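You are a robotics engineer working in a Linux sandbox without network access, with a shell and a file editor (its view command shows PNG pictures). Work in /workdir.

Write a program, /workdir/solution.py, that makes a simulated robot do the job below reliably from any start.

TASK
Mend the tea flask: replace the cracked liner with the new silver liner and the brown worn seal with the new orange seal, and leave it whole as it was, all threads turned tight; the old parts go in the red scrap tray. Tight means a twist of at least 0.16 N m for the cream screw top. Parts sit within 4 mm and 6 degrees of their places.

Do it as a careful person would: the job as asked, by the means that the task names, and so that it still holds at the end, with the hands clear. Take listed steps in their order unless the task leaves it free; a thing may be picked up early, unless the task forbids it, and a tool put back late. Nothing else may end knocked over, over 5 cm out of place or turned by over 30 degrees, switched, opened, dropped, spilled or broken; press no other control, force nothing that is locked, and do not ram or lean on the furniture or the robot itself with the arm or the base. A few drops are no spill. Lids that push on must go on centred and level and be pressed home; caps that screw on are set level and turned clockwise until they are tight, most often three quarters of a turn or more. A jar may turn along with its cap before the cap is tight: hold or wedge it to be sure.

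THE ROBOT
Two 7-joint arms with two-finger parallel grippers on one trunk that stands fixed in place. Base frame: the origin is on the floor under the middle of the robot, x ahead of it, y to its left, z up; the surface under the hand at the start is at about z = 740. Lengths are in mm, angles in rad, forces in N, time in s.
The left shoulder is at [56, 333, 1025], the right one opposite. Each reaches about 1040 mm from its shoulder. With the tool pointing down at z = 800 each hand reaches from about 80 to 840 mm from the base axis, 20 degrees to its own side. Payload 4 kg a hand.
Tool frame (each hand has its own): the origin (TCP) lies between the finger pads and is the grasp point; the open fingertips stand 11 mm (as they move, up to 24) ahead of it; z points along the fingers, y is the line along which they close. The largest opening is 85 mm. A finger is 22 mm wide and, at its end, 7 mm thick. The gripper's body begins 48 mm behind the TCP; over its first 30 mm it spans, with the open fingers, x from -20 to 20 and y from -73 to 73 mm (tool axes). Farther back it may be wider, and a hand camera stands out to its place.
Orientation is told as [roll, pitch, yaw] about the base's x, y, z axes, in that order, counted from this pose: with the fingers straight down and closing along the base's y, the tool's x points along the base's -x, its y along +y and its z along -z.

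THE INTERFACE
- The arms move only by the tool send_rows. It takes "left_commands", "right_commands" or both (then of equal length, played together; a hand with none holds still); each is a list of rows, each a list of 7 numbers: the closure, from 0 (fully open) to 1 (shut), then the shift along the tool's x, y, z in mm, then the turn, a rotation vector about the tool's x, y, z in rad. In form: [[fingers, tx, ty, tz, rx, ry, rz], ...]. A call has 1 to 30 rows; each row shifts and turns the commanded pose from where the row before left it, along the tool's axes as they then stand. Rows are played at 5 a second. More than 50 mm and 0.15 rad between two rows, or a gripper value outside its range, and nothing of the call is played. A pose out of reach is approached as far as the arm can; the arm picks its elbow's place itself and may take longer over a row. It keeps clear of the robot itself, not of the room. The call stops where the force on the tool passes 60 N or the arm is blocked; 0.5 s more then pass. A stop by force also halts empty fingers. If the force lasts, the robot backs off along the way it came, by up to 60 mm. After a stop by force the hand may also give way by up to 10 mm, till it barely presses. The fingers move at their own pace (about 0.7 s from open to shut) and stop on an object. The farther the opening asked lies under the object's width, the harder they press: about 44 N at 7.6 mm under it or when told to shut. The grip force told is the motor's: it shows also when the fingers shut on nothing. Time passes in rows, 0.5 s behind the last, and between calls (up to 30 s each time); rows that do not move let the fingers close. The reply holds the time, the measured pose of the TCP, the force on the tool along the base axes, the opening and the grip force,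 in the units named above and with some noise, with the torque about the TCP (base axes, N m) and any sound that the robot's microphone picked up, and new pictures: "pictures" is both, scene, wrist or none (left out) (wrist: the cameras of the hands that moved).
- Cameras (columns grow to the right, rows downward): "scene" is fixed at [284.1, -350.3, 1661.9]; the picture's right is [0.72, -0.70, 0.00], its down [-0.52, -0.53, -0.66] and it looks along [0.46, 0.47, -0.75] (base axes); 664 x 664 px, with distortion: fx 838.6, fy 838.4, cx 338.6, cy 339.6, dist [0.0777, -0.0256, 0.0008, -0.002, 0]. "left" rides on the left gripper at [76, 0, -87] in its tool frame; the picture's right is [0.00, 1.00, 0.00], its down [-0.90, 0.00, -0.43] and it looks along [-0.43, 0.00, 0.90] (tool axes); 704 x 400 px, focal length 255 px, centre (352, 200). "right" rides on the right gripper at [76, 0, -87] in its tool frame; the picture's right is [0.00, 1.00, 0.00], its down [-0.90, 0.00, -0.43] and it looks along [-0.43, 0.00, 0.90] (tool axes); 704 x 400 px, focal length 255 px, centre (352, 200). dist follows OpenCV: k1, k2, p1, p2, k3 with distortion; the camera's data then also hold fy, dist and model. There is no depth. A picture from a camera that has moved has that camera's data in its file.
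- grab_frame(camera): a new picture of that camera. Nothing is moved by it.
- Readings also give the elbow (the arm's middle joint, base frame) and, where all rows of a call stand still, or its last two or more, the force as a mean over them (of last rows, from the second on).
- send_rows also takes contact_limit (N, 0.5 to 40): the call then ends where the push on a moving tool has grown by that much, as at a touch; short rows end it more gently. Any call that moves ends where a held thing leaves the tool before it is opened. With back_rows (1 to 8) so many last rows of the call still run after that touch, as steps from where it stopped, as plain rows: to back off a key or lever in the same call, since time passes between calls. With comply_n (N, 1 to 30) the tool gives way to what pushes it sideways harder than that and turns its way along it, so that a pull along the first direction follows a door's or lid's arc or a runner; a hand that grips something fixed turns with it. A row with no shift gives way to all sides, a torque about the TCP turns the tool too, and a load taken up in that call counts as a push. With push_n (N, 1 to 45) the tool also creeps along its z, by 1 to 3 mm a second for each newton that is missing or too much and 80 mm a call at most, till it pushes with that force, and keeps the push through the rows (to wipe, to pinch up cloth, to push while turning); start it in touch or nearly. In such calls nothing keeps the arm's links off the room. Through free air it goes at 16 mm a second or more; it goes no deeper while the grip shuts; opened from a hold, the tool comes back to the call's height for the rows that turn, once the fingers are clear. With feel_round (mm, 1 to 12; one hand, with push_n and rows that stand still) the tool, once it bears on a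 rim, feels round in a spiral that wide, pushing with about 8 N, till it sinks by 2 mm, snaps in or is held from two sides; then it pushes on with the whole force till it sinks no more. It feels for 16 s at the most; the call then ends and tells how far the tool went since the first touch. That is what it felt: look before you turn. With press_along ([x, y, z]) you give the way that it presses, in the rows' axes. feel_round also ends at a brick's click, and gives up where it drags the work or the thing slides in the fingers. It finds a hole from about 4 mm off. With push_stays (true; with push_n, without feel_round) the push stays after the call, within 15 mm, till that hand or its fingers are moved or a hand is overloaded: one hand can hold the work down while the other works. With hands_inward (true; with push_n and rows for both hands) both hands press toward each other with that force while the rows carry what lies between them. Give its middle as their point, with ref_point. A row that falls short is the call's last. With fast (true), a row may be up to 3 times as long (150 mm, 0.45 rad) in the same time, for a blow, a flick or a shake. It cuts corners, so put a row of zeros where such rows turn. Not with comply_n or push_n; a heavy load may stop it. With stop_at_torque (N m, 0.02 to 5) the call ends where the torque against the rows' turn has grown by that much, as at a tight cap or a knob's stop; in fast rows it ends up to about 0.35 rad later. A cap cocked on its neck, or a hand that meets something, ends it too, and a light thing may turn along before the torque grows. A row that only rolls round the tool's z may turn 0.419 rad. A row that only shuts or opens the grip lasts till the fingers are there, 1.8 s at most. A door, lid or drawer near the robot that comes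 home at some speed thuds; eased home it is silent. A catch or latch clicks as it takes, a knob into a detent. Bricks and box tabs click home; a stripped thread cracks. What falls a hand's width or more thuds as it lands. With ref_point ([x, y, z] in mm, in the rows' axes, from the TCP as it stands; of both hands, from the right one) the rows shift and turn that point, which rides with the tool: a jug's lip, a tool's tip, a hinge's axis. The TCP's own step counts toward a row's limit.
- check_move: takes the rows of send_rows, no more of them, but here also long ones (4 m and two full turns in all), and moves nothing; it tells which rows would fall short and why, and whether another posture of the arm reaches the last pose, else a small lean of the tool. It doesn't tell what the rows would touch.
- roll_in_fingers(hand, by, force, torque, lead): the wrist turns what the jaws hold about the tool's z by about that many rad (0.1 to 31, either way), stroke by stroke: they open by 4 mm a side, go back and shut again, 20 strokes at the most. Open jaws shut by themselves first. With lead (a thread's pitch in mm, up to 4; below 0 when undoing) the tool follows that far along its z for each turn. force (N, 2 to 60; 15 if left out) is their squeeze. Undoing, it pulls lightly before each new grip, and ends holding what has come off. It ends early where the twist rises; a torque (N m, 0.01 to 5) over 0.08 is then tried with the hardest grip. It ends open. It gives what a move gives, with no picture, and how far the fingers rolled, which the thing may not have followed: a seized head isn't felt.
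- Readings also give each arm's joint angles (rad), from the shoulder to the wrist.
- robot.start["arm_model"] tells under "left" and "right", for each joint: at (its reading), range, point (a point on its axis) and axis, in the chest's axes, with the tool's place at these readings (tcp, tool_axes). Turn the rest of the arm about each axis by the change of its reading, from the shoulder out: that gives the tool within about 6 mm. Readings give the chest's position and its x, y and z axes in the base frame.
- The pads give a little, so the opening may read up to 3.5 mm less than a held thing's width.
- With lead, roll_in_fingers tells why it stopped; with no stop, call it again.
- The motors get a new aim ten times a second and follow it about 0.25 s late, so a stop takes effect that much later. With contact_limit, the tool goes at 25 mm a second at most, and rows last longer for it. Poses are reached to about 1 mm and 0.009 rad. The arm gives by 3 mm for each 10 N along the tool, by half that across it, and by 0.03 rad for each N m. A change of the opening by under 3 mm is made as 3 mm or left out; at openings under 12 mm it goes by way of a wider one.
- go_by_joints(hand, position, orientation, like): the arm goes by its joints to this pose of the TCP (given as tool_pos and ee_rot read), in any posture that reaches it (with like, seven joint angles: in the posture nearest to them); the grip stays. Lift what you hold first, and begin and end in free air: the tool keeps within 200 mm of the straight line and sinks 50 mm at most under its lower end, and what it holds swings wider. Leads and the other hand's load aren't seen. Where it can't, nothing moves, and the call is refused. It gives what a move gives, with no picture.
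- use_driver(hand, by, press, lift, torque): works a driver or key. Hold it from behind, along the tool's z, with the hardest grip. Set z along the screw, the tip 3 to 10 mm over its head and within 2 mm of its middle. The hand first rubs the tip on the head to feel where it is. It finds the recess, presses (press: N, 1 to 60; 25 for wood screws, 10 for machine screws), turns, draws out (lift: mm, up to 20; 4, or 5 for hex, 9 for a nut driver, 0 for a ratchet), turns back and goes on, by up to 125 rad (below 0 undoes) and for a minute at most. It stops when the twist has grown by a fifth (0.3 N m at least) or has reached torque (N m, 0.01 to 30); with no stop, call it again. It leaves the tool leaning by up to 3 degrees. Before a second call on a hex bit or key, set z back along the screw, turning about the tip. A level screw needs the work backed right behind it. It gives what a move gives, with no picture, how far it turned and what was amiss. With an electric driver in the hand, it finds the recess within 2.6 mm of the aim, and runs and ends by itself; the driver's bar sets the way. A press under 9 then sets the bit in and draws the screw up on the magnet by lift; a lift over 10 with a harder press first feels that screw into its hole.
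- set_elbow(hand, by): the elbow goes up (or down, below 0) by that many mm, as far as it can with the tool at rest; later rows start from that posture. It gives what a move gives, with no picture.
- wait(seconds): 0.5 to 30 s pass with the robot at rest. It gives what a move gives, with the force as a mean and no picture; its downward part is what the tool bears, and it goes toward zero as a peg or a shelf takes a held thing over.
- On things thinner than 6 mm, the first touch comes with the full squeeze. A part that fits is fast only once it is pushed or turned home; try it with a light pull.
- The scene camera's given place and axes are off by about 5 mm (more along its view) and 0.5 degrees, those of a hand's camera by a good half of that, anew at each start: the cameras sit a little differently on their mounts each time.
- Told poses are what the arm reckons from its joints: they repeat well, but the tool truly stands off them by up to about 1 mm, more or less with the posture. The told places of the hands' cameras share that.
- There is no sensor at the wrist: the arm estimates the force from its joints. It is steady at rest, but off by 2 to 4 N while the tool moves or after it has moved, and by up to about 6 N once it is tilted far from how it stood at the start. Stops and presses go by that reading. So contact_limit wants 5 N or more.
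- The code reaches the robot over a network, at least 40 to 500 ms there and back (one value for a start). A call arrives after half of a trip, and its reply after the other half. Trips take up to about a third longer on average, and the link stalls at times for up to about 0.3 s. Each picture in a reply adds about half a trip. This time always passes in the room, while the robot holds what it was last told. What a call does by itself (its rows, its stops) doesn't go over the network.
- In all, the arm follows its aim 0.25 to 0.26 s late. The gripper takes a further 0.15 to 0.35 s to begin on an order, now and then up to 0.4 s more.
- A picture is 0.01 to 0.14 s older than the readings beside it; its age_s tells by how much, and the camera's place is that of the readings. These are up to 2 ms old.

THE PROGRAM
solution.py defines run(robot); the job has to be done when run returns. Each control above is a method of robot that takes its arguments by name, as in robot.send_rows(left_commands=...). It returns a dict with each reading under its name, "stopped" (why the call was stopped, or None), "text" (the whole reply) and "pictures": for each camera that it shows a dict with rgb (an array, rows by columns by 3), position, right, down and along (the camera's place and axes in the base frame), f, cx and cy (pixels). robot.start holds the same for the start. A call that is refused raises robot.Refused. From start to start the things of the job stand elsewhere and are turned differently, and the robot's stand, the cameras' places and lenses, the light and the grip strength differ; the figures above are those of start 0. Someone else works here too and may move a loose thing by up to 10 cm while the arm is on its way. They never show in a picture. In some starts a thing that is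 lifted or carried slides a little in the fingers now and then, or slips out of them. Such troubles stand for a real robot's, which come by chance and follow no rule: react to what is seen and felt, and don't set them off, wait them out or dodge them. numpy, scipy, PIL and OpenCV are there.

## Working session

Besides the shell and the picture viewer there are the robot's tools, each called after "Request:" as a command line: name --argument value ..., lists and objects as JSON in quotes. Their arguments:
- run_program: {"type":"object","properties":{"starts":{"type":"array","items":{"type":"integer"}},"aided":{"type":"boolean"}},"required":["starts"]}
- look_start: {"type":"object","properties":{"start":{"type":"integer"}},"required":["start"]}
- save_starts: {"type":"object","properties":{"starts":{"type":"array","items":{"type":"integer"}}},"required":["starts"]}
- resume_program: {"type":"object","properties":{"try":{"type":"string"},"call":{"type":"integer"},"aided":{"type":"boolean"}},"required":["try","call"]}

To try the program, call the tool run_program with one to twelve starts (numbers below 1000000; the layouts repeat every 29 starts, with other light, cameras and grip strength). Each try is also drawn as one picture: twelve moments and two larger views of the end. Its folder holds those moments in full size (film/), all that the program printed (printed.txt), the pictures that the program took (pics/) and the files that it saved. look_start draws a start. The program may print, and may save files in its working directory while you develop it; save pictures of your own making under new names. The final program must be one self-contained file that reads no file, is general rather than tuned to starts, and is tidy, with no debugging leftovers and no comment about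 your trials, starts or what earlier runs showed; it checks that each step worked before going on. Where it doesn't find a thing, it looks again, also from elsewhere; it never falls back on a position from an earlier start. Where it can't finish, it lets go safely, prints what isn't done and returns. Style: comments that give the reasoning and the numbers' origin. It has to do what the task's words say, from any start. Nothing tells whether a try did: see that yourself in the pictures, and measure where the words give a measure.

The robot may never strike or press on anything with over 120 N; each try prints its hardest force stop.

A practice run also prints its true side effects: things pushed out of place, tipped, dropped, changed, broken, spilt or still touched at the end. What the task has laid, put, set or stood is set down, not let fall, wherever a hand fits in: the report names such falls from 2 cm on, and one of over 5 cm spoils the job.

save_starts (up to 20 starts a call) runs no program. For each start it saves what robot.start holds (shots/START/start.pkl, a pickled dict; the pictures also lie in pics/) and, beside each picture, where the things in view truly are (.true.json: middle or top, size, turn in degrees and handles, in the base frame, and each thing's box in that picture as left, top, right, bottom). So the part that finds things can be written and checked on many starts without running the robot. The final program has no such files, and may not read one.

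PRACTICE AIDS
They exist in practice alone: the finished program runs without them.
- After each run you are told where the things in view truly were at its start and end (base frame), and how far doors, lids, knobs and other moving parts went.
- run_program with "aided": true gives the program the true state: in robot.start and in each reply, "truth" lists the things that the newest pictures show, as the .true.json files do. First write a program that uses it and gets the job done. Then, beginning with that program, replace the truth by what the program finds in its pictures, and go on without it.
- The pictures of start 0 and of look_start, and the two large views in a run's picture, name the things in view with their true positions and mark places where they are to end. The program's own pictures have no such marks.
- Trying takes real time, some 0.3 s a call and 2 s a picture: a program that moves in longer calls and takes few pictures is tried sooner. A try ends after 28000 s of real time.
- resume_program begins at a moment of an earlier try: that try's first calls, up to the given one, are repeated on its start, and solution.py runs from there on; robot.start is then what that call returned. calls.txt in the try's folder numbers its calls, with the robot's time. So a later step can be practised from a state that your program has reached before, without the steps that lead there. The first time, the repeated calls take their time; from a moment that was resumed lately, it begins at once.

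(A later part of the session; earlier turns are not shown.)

View /tmp/m_scene.png

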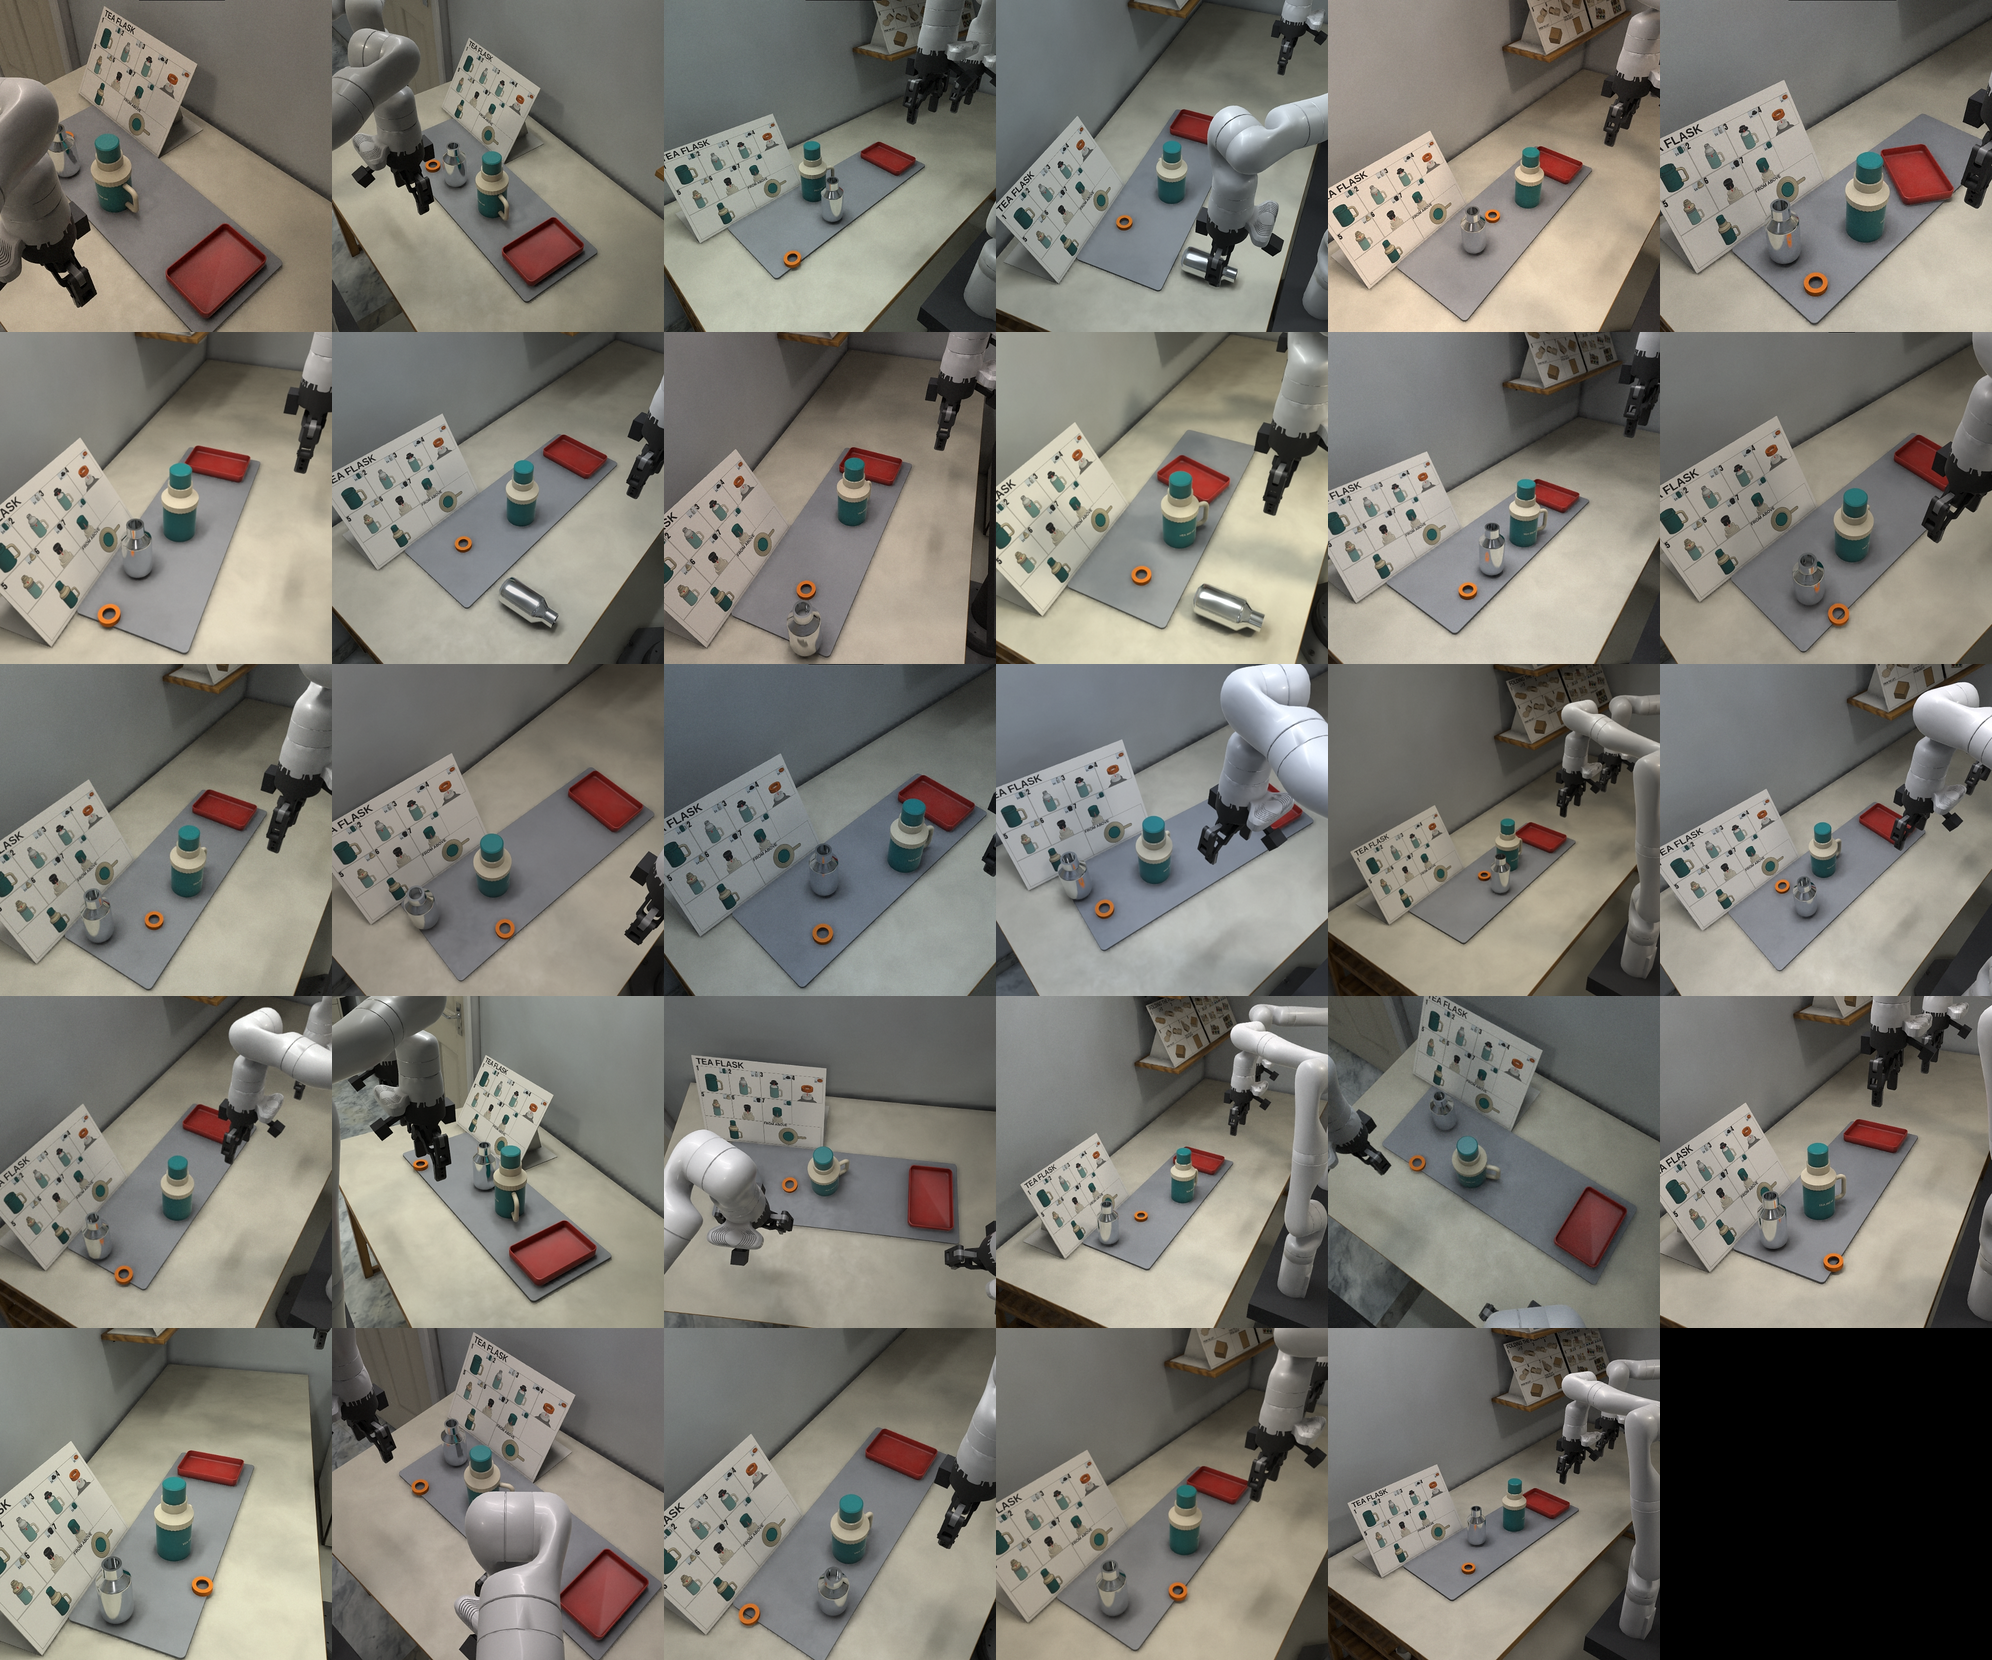

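View /tmp/m_left.png

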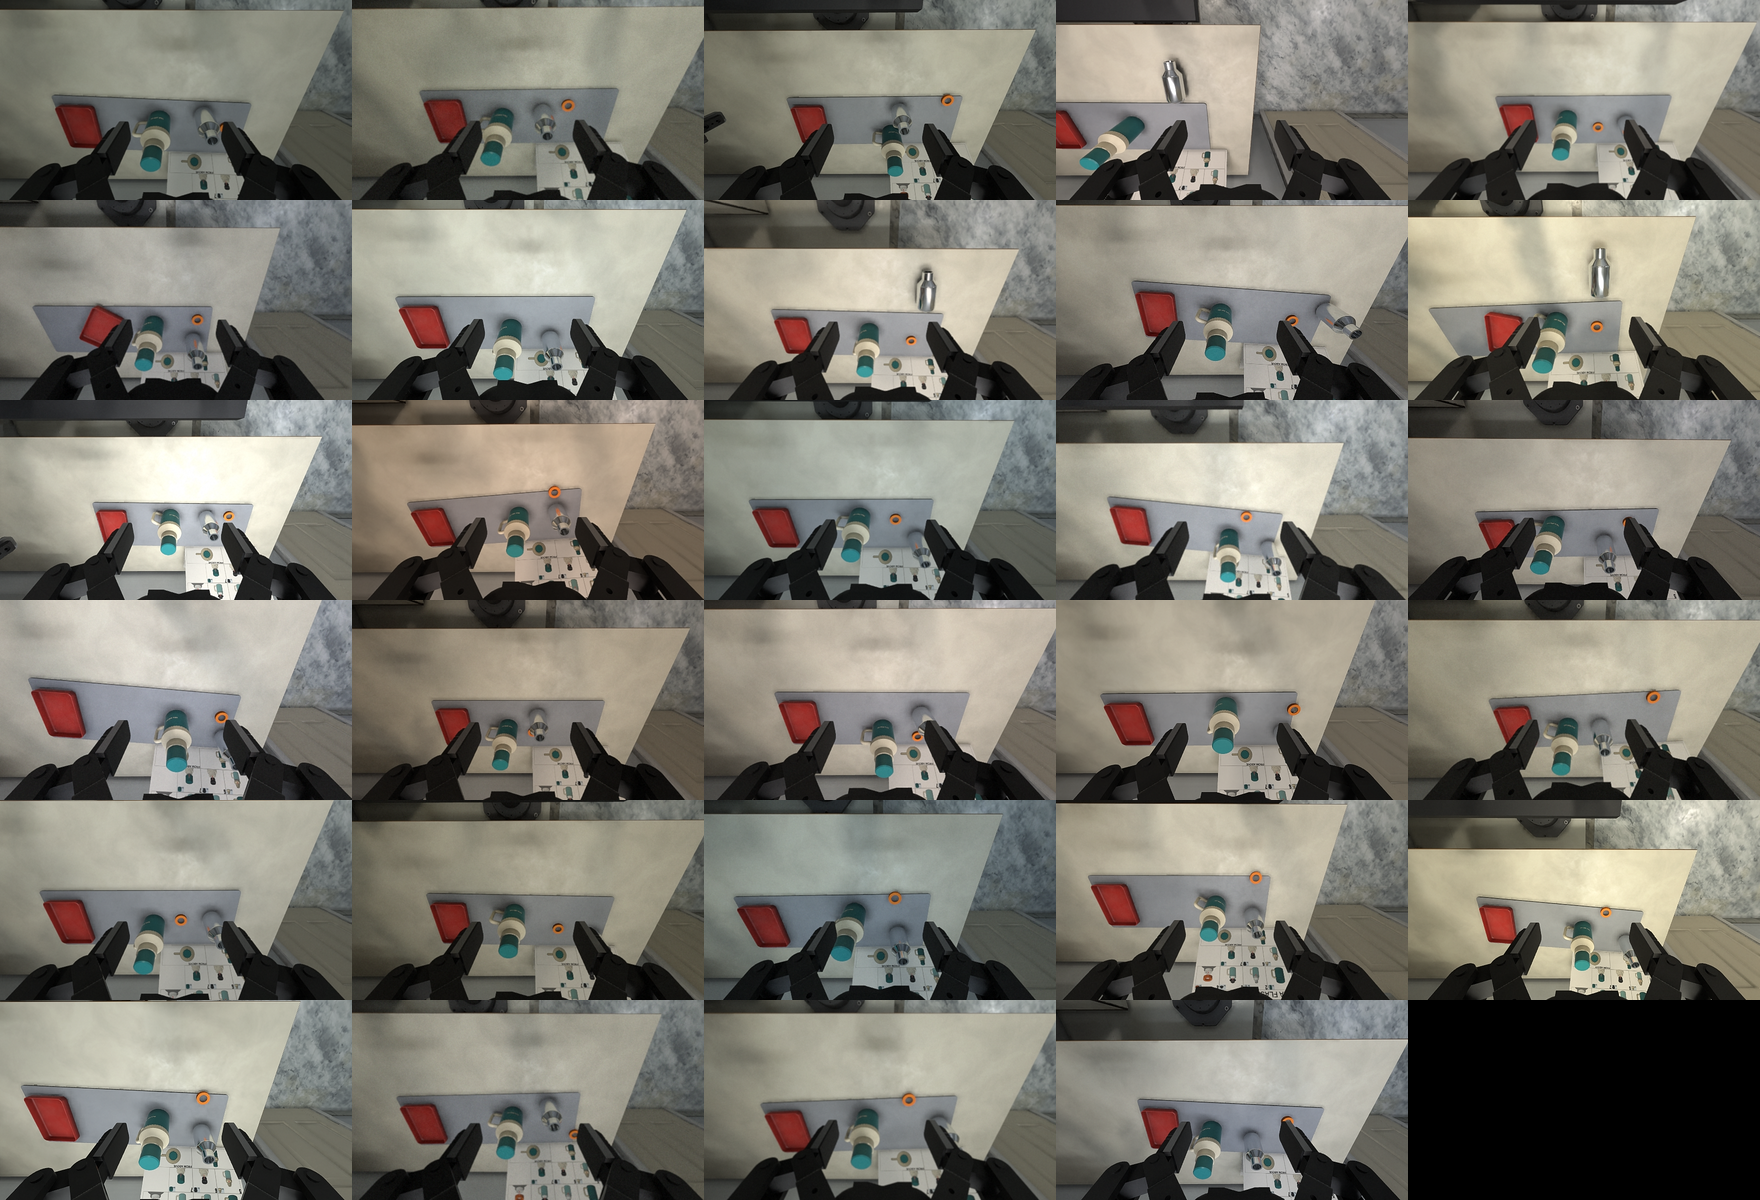

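```bash
mkdir -p /workdir/dev; cd /workdir; cat > dev/base.py <<'EOF'
import math, os, pickle
import numpy as np, cv2
from scipy.spatial.transform import Rotation as Rot
from PIL import Image
np.set_printoptions(precision=2, suppress=True, linewidth=160)
DOWN = np.diag([-1.0, 1.0, -1.0])
def rot(rpy): return Rot.from_euler('xyz', rpy).as_matrix() @ DOWN
def rpy_of(R): return Rot.from_matrix(R @ DOWN).as_euler('xyz')
def down(yaw=0.0, pitch=0.0, roll=0.0): return rot([roll, pitch, yaw])
class Bot:
    def __init__(s, robot):
        s.r = robot; s.last = robot.start
        s.grip = {h: 0.0 if robot.start[h+'_gripper_width']>84 else (1.0 if robot.start[h+'_grip_force']>5 else 1-robot.start[h+'_gripper_width']/85) for h in ('left','right')}
        s.n=0; s.truth={}
        s.note(robot.start)
    def note(s, rep):
        s.last = rep
        t = rep.get('truth')
        if t:
            things = t['things'] if isinstance(t, dict) and 'things' in t else t
            if isinstance(things, dict):
                tt=[]
                for v in things.values(): tt += (v['things'] if isinstance(v,dict) else v)
                things=tt
            for x in things: s.truth[x['name']] = x
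        return rep
    def pos(s,h): return np.array(s.last[h+'_tool_pos'],float)
    def R(s,h): return rot(s.last[h+'_ee_rot'])
    def show(s,h,tag=''):
        l=s.last
        print(f"[{l['time']:.1f}] {tag} {h} p={l[h+'_tool_pos']} r={l[h+'_ee_rot']} F={l[h+'_contact_force']} T={l[h+'_ft_torque']} w={l[h+'_gripper_width']} g={l[h+'_grip_force']} stop={l.get('stopped')}")
    def extra(s):
        for ln in s.last['text'].split('\n'):
            if not ln.startswith(('left_','right_','time','chest')): print('     |',ln)
    def rows(s,h,p0,R0,p1,R1,step=40,turn=0.14,grip=None):
        g = s.grip[h] if grip is None else grip
        rv = Rot.from_matrix(R0.T@R1).as_rotvec(); d=np.asarray(p1,float)-p0
        n=max(1,math.ceil(np.linalg.norm(d)/step),math.ceil(np.linalg.norm(rv)/turn))
        out=[];R=R0
        for i in range(n):
            out.append([g,*(R.T@d/n),*(rv/n)]); R=R@Rot.from_rotvec(rv/n).as_matrix()
        return [[float(v) for v in r] for r in out]
    def send(s,h,rows,**kw):
        while rows:
            rep=s.note(s.r.send_rows(**{h+'_commands':rows[:30]},**kw)); s.grip[h]=rows[:30][-1][0]; rows=rows[30:]
            if rep['stopped']: break
        return rep
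    def go(s,h,p,R=None,step=40,turn=0.14,grip=None,tag='go',**kw):
        R = s.R(h) if R is None else R
        rep=s.send(h,s.rows(h,s.pos(h),s.R(h),p,R,step,turn,grip),**kw)
        s.show(h,tag); s.extra(); return rep
    def jaws(s,h,width):
        g=min(1,max(0,1-width/85.))
        rep=s.send(h,[[g,0,0,0,0,0,0]]); s.show(h,'jaws %.1f'%width); s.extra(); return rep
    def snap(s,cam,name):
        rep=s.note(s.r.grab_frame(camera=cam)); p=rep['pictures'][cam]
        Image.fromarray(p['rgb']).save(name+'.png')
        pickle.dump({'pic':p,'truth':rep.get('truth'),'read':{k:v for k,v in rep.items() if k not in('pictures','truth')}},open(name+'.pkl','wb'))
        return p
EOF
cat > solution.py <<'EOF'
import sys, os
sys.path.insert(0,'/workdir/dev')
print(os.getcwd(), os.path.exists('/workdir/dev/base.py'))
from base import *
def run(robot):
    print(robot.start.get('truth'))
    b=Bot(robot)
    F=np.array(b.truth['teal flask cup']['centre'])
    L=np.array(b.truth['new silver liner']['centre'])
    S=np.array(b.truth['new orange seal']['centre'])
    b.go('right',[375,-200,1100])
    b.go('left',[F[0],F[1],1100],down(0))
    b.snap('left','a_top')
    print(list(b.last.keys()))
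    b.go('left',[F[0],F[1],1010],down(0))
    b.snap('left','a_top2')
    # card
    b.go('left',[F[0]+60,F[1]+150,1060],down(0,-0.6))
    b.snap('left','a_card')
    b.go('left',[L[0],L[1],1060],down(0))
    b.go('left',[L[0],L[1],950],down(0))
    b.snap('left','a_liner')
    b.go('left',[S[0],S[1],1000],down(0))
    b.snap('left','a_seal')
    b.go('left',[F[0]-150,F[1],1060],down(0))
    b.go('left',[F[0]-110,F[1],930],down(0,-1.1))
    b.snap('left','a_side')
    b.go('left',[F[0]-90,F[1]+0,980],down(0,-1.1))
    b.snap('left','a_side2')
    b.go('left',[L[0]-90,L[1]+0,950],down(0,-1.1))
    b.snap('left','a_side3')
    b.snap('scene','a_scene')
EOF
```

```text
(no output)
```

Request:
run_program --starts '[0]' --aided true

```text
start 0: the program crashed; ended at 5 s after 3 calls; force stops 0; side effects: none; picture: runs/003_start0/film.png
truly, at the start (base frame, mm): teal tea flask middle [668.0, 236.0, 811.0], turned -89.0 degrees; new silver liner middle [636.0, 442.0, 829.0], turned 170.0 degrees; new orange seal middle [703.0, 546.0, 756.0], turned -133.0 degrees; teal flask cup middle [668.0, 260.0, 947.0], turned -89.0 degrees; cream screw top middle [668.0, 260.0, 903.0], turned -89.0 degrees; scrap top [699.0, -73.0, 753.0], turned -92.0 degrees
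truly, at the end (base frame, mm): teal tea flask middle [668.0, 236.0, 811.0], turned -89.0 degrees; new silver liner middle [636.0, 442.0, 829.0], turned 170.0 degrees; new orange seal middle [703.0, 546.0, 756.0], turned -133.0 degrees; teal flask cup middle [668.0, 260.0, 947.0], turned -89.0 degrees; cream screw top middle [668.0, 260.0, 903.0], turned -89.0 degrees; scrap top [699.0, -73.0, 753.0], turned -92.0 degrees; grey painted board middle [712.0, 231.0, 744.0], turned -92.0 degrees
/workdir/runs/003_start0 True
[{'name': 'teal tea flask', 'centre': [668.0, 236.0, 811.0], 'size': [142.0, 94.0, 125.0], 'yaw': -89.0, 'tilt': 0, 'foot_top_z': [749.0, 874.0]}, {'name': 'new silver liner', 'centre': [636.0, 442.0, 829.0], 'size': [76.0, 76.0, 160.0], 'yaw': 170.0, 'tilt': 0, 'foot_top_z': [749.0, 909.0]}, {'name': 'new orange seal', 'centre': [703.0, 546.0, 756.0], 'size': [51.0, 51.0, 14.0], 'yaw': -133.0, 'tilt': 0, 'foot_top_z': [749.0, 763.0]}, {'name': 'teal flask cup', 'centre': [668.0, 260.0, 947.0], 'size': [58.0, 58.0, 46.0], 'yaw': -89.0, 'tilt': 0, 'foot_top_z': [924.0, 970.0]}, {'name': 'cream screw top', 'centre': [668.0, 260.0, 903.0], 'size': [101.0, 101.0, 85.0], 'yaw': -89.0, 'tilt': 0, 'foot_top_z': [861.0, 946.0]}, {'name': 'scrap', 'top': [699.0, -73.0, 753.0], 'size': [134.0, 204.0], 'yaw': -92.0}]
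[1.8] go right p=[375.3, -199.9, 1100.2] r=[0.002, 0.0, 0.0] F=[-0.7, 0.2, 0.1] T=[-0.07, -0.04, -0.01] w=85.2 g=0.1 stop=None
     | right joints allow a turn about the tool's z of: [5.76, -0.175]
[4.7] go left p=[668.2, 261.0, 1100.4] r=[0.002, -0.002, 0.0] F=[-0.1, -2.3, 1.5] T=[-0.07, -0.36, 0.04] w=85.2 g=0.1 stop=None
     | left joints allow a turn about the tool's z of: [0.175, -5.934]
['stopped', 'text', 'taken', 'truth', 'pictures']
Traceback (most recent call last):
  File "solution.py", line 15, in run
    b.go('left',[F[0],F[1],1010],down(0))
    ~~~~^^^^^^^^^^^^^^^^^^^^^^^^^^^^^^^^^
  File "/workdir/dev/base.py", line 50, in go
    rep=s.send(h,s.rows(h,s.pos(h),s.R(h),p,R,step,turn,grip),**kw)
                          ~~~~~^^^
  File "/workdir/dev/base.py", line 27, in pos
    def pos(s,h): return np.array(s.last[h+'_tool_pos'],float)
                                  ~~~~~~^^^^^^^^^^^^^^^
KeyError: 'left_tool_pos'
```

```bash
cd /workdir; python3 - <<'EOF'
s=open('dev/base.py').read()
s=s.replace("        s.last = rep\n","        if 'left_tool_pos' in rep: s.last = rep\n")
s=s.replace("{k:v for k,v in rep.items() if k not in('pictures','truth')}","{k:v for k,v in s.last.items() if k not in('pictures','truth')}")
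open('dev/base.py','w').write(s)
EOF
ls -R runs | head -40; cat runs/003_start0/calls.txt
```

```text
runs:
003_start0

runs/003_start0:
a_top.pkl
a_top.png
calls.txt
film
film.png
pics
printed.txt
solution.py

runs/003_start0/film:
00_0s.png
01_0s.png
02_0s.png
03_0s.png
04_0s.png
05_0s.png
06_5s.png
07_5s.png
08_5s.png
09_5s.png
10_5s.png
11_5s.png

runs/003_start0/pics:
000_left.json
000_left.png
000_right.json
000_right.png
000_scene.json
000_scene.png
003_left.json
003_left.png
1 1.8 s send_rows
2 4.7 s send_rows
3 4.8 s grab_frame
```

Request:
run_program --starts '[0]' --aided true

```text
start 0: the program ran to its end; ended at 25 s after 20 calls; force stops 0; side effects: none; picture: runs/004_start0/film.png
truly, at the start (base frame, mm): teal tea flask middle [668.0, 236.0, 811.0], turned -89.0 degrees; new silver liner middle [636.0, 442.0, 829.0], turned 170.0 degrees; new orange seal middle [703.0, 546.0, 756.0], turned -133.0 degrees; teal flask cup middle [668.0, 260.0, 947.0], turned -89.0 degrees; cream screw top middle [668.0, 260.0, 903.0], turned -89.0 degrees; scrap top [699.0, -73.0, 753.0], turned -92.0 degrees
truly, at the end (base frame, mm): teal tea flask middle [668.0, 236.0, 811.0], turned -89.0 degrees; new silver liner middle [636.0, 442.0, 829.0], turned 170.0 degrees; new orange seal middle [703.0, 546.0, 756.0], turned -133.0 degrees; teal flask cup middle [668.0, 260.0, 947.0], turned -89.0 degrees; cream screw top middle [668.0, 260.0, 903.0], turned -89.0 degrees; scrap top [699.0, -73.0, 753.0], turned -92.0 degrees; grey painted board middle [712.0, 231.0, 744.0], turned -92.0 degrees; flask leaflet middle [960.0, 501.0, 873.0], turned -92.0 degrees
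1.1] T=[-0.15, -0.45, 0.08] w=85.2 g=0.1 stop=None
     | left joints allow a turn about the tool's z of: [0.175, -5.934]
['stopped', 'text', 'time', 'left_tool_pos', 'left_ee_rot', 'left_contact_force', 'left_ft_torque', 'left_gripper_width', 'left_grip_force', 'left_joint angles', 'left_elbow', 'right_tool_pos', 'right_ee_rot', 'right_contact_force', 'right_ft_torque', 'right_gripper_width', 'right_grip_force', 'right_joint angles', 'right_elbow', "left joints allow a turn about the tool's z of", 'chest position', 'chest axes', 'truth', 'pictures']
[7.1] go left p=[668.2, 259.4, 1008.1] r=[-0.002, 0.007, 0.0] F=[-0.2, 0.4, 0.0] T=[-0.34, -0.13, 0.09] w=85.2 g=0.1 stop=None
     | left joints allow a turn about the tool's z of: [0.349, -6.283]
[9.3] go left p=[726.5, 409.7, 1061.6] r=[0.006, -0.606, -0.002] F=[0.1, -0.3, -0.2] T=[-0.17, -0.12, -0.24] w=85.2 g=0.0 stop=None
     | left joints allow a turn about the tool's z of: [0.524, -6.283]
[11.4] go left p=[637.6, 442.4, 1060.2] r=[-0.006, -0.003, -0.002] F=[0.0, -0.3, 0.6] T=[-0.14, -0.17, 0.23] w=85.2 g=0.0 stop=None
     | left joints allow a turn about the tool's z of: [0.0, -6.283]
[12.8] go left p=[634.5, 442.2, 948.8] r=[0.0, 0.005, -0.002] F=[-1.3, 0.8, 1.9] T=[-0.24, -0.23, 0.05] w=85.2 g=0.0 stop=None
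     | left joints allow a turn about the tool's z of: [0.175, -6.283]
[15.0] go left p=[682.4, 514.4, 985.3] r=[0.0, 0.0, 0.0] F=[1.2, -2.0, 0.0] T=[-0.11, 0.23, 0.13] w=85.2 g=0.1 stop=None
     | left hand out of reach, approached as far as the arm can: row 3 (row 3: joint 7 at its end (1 is at the shoulder); short by 7.0 mm and 0.0 rad)
     | left joints allow a turn about the tool's z of: [0.0, -6.109]
[17.7] go left p=[519.3, 259.6, 1059.3] r=[0.005, -0.003, 0.002] F=[-0.2, -0.5, -0.7] T=[-0.25, -0.03, 0.03] w=85.2 g=0.0 stop=None
     | left joints allow a turn about the tool's z of: [0.873, -6.109]
[20.4] go left p=[557.4, 259.8, 929.5] r=[-0.014, -1.094, 0.011] F=[0.6, 1.5, 0.6] T=[-0.08, -0.04, -0.58] w=85.2 g=0.0 stop=None
     | left joints allow a turn about the tool's z of: [2.618, -4.538]
[21.8] go left p=[578.4, 260.5, 980.3] r=[0.01, -1.105, -0.007] F=[0.8, 1.4, 0.7] T=[-0.14, -0.24, -0.52] w=85.2 g=0.3 stop=None
     | left joints allow a turn about the tool's z of: [3.142, -4.538]
[23.8] go left p=[544.9, 442.0, 950.1] r=[-0.001, -1.098, 0.002] F=[2.6, -0.3, 1.6] T=[0.03, 0.2, -0.4] w=85.2 g=0.0 stop=None
     | left joints allow a turn about the tool's z of: [2.269, -5.411]
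```

```bash
cd /workdir; cat > dev/mont.py <<'EOF'
import sys
from PIL import Image, ImageDraw
def mont(files,out='/tmp/m.png',nc=2,scale=1.0,crop=None):
    ims=[Image.open(f).convert('RGB') for f in files]
    if crop: ims=[i.crop(crop) for i in ims]
    ims=[i.resize((int(i.width*scale),int(i.height*scale)),Image.LANCZOS) for i in ims]
    w=max(i.width for i in ims);h=max(i.height for i in ims)
    nr=(len(ims)+nc-1)//nc
    M=Image.new('RGB',(w*nc,h*nr))
    for k,(i,f) in enumerate(zip(ims,files)):
        M.paste(i,(k%nc*w,k//nc*h)); ImageDraw.Draw(M).text((k%nc*w+3,k//nc*h+3),'/'.join(f.split('/')[-2:]),fill=(255,255,0))
    M.save(out)
if __name__=='__main__':
    import argparse
    a=argparse.ArgumentParser();a.add_argument('f',nargs='+');a.add_argument('-n',type=int,default=2);a.add_argument('-s',type=float,default=1);a.add_argument('-c',default=None);a.add_argument('-o',default='/tmp/m.png')
    a=a.parse_args(); mont(a.f,a.o,a.n,a.s,tuple(map(int,a.c.split(','))) if a.c else None)
EOF
cd runs/004_start0; python3 ../../dev/mont.py a_top.png a_top2.png a_card.png a_liner.png a_seal.png a_side.png a_side2.png a_side3.png -s 1.3
```

```text
(no output)
```

View /tmp/m.png

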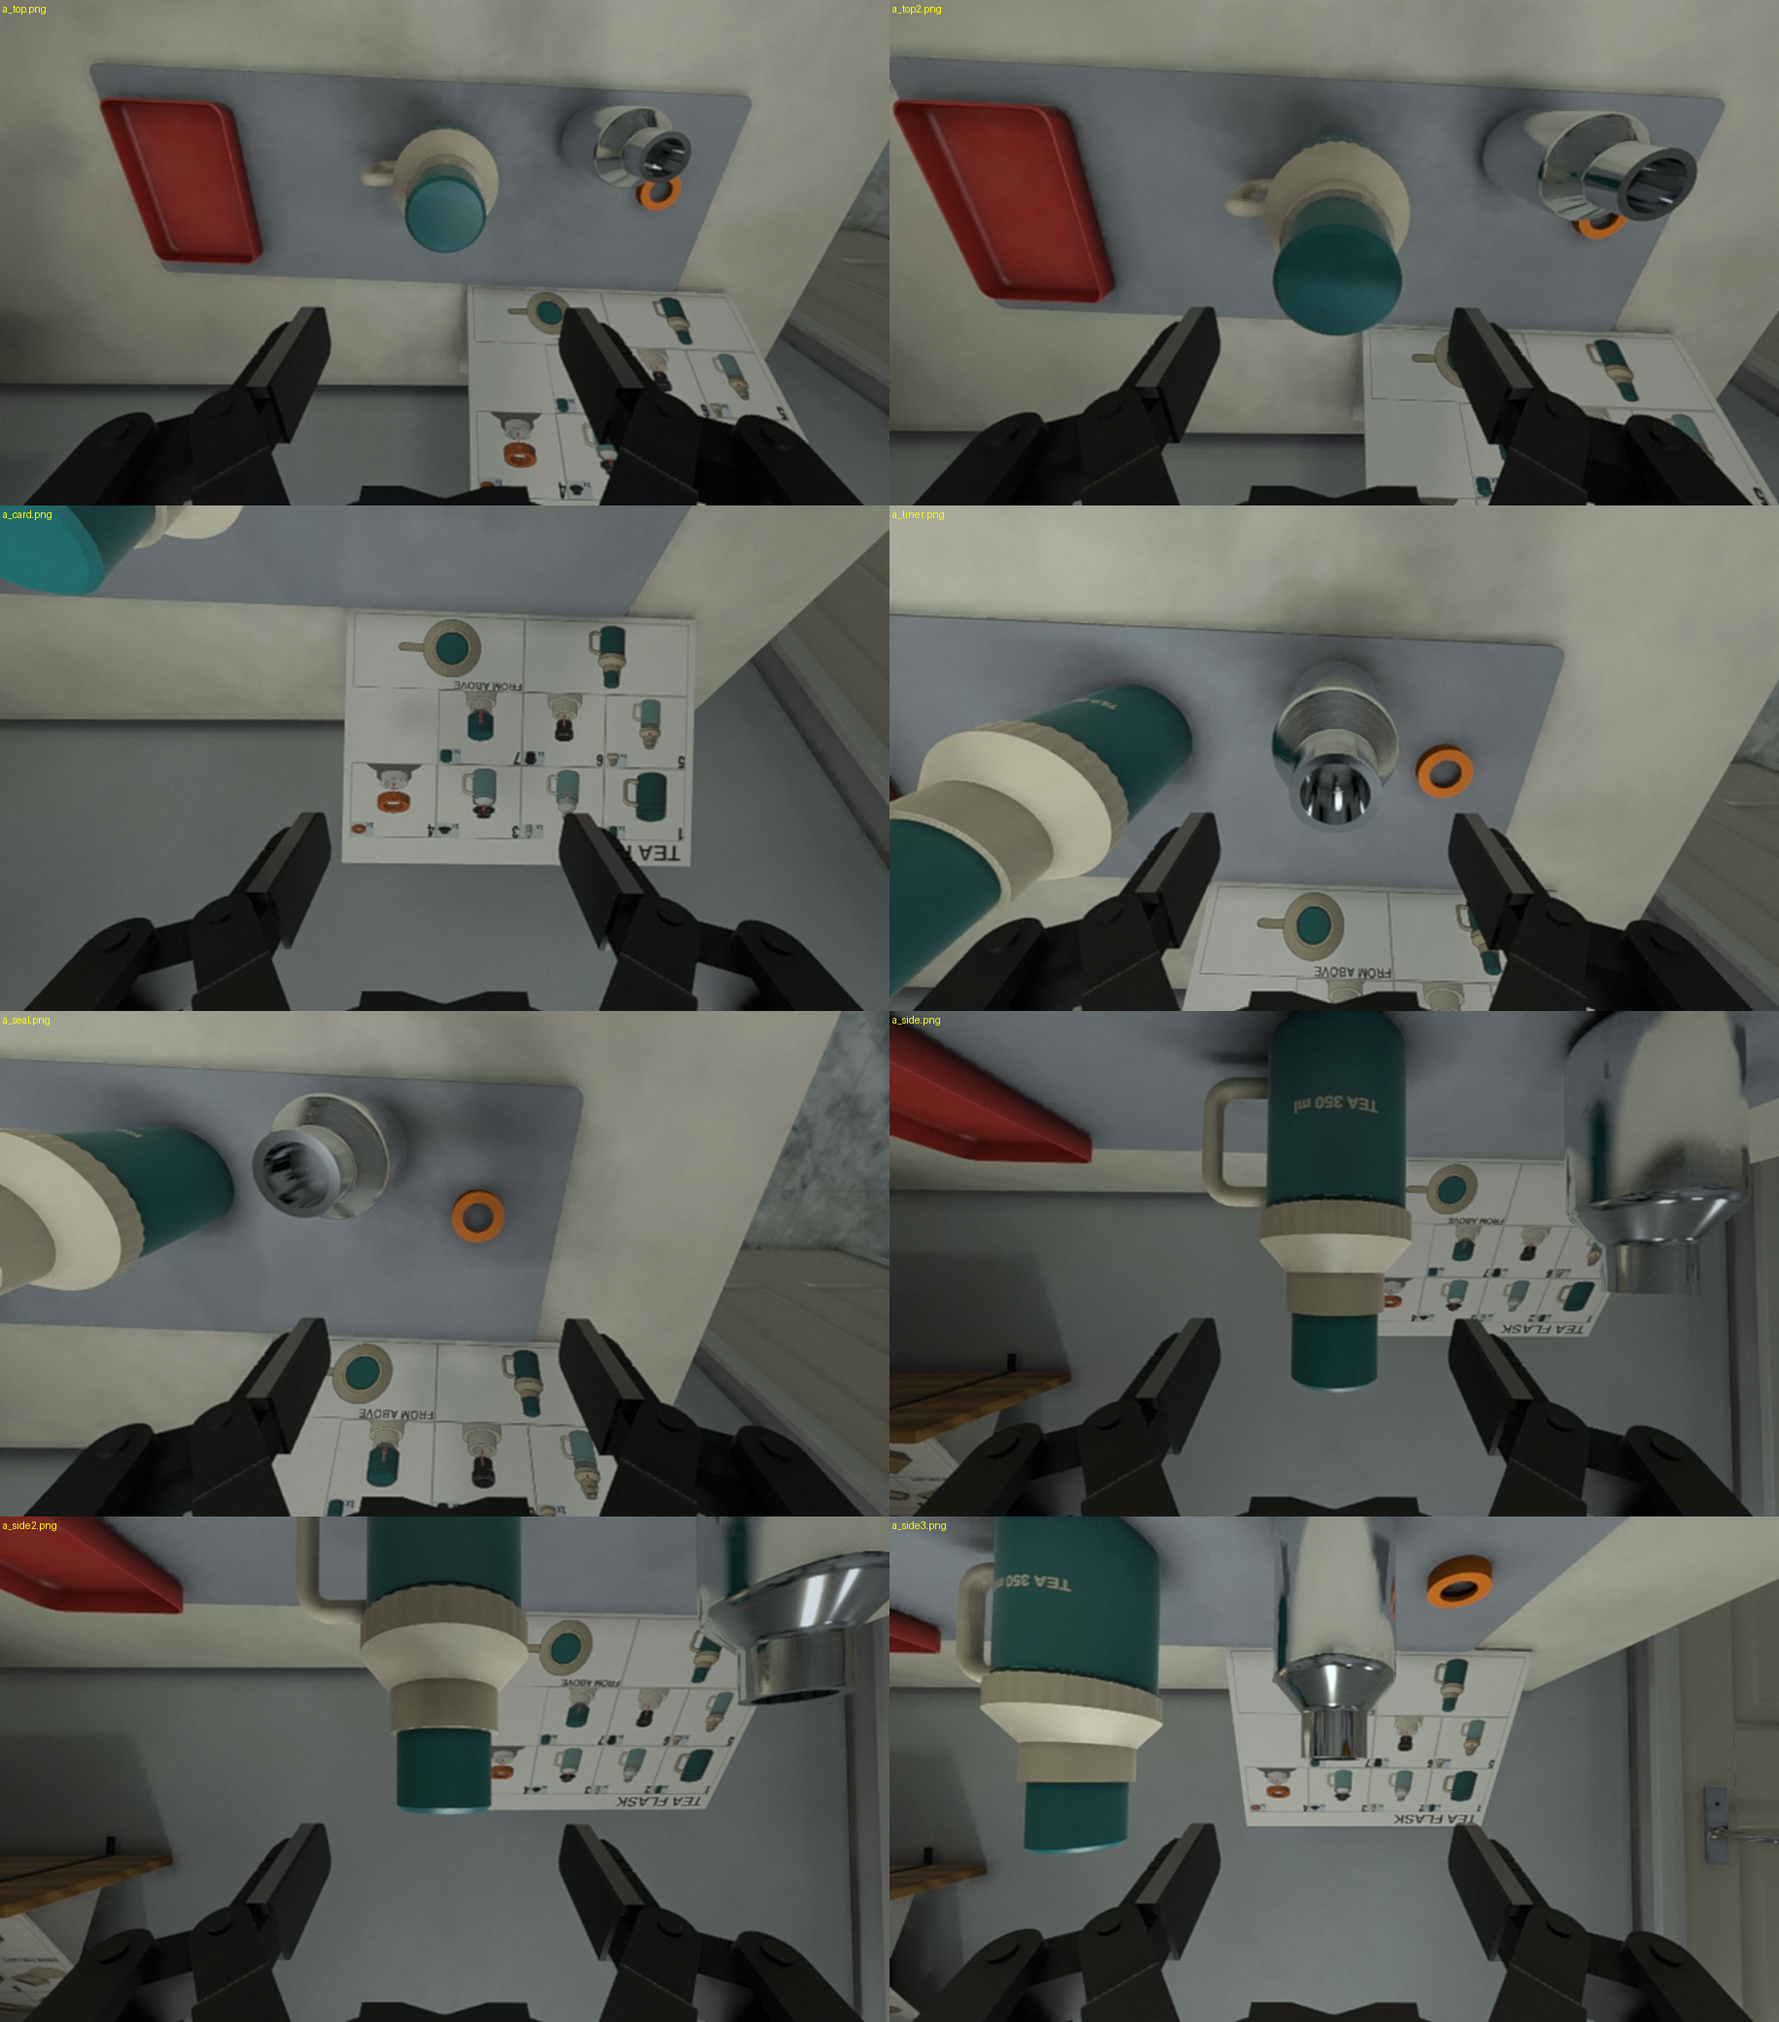

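```bash
cd /workdir; cat > dev/side.py <<'EOF'
import pickle,sys,numpy as np,cv2
def rect(pk,C,out,zr=(740,990),ur=(-110,70),s=5):
    p=pickle.load(open(pk,'rb'))['pic']
    C=np.array(C,float); d=C-p['position'][:2]; d/=np.linalg.norm(d); u=np.array([-d[1],d[0]])
    U,Z=np.meshgrid(np.arange(ur[0],ur[1],1/s),np.arange(zr[1],zr[0],-1/s))
    P=np.stack([C[0]+U*u[0],C[1]+U*u[1],Z],-1)-p['position']
    x=P@p['right']/(P@p['along'])*p['f']+p['cx']; y=P@p['down']/(P@p['along'])*p['f']+p['cy']
    im=cv2.remap(p['rgb'],x.astype('f4')-.5,y.astype('f4')-.5,cv2.INTER_CUBIC)
    im=np.clip(im*1.5,0,255).astype('u1')
    for z in range(zr[0],zr[1],10):
        yy=int((zr[1]-z)*s); cv2.line(im,(0,yy),(30,yy),(255,255,0),1); cv2.putText(im,str(z),(32,yy+4),0,.4,(255,255,0))
        for uu in range(ur[0],ur[1],10): cv2.circle(im,(int((uu-ur[0])*s),yy),1,(255,0,255),-1)
    for uu in range(ur[0],ur[1],10): cv2.putText(im,str(uu),(int((uu-ur[0])*s)-8,12),0,.4,(255,255,0))
    print(p['position'],np.linalg.norm(C-p['position'][:2]))
    cv2.imwrite(out,im[...,::-1])
if __name__=='__main__':
    rect('runs/004_start0/a_side.pkl',(668,260),'/tmp/s1.png')
    rect('runs/004_start0/a_side3.pkl',(636,442),'/tmp/s2.png',ur=(-60,60))
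EOF
python3 dev/side.py; python3 dev/mont.py /tmp/s1.png /tmp/s2.png
```

```text
[445.2 259.8 901. ] 222.80008976658874
[432.9 441.7 921.5] 203.10022156561033
```

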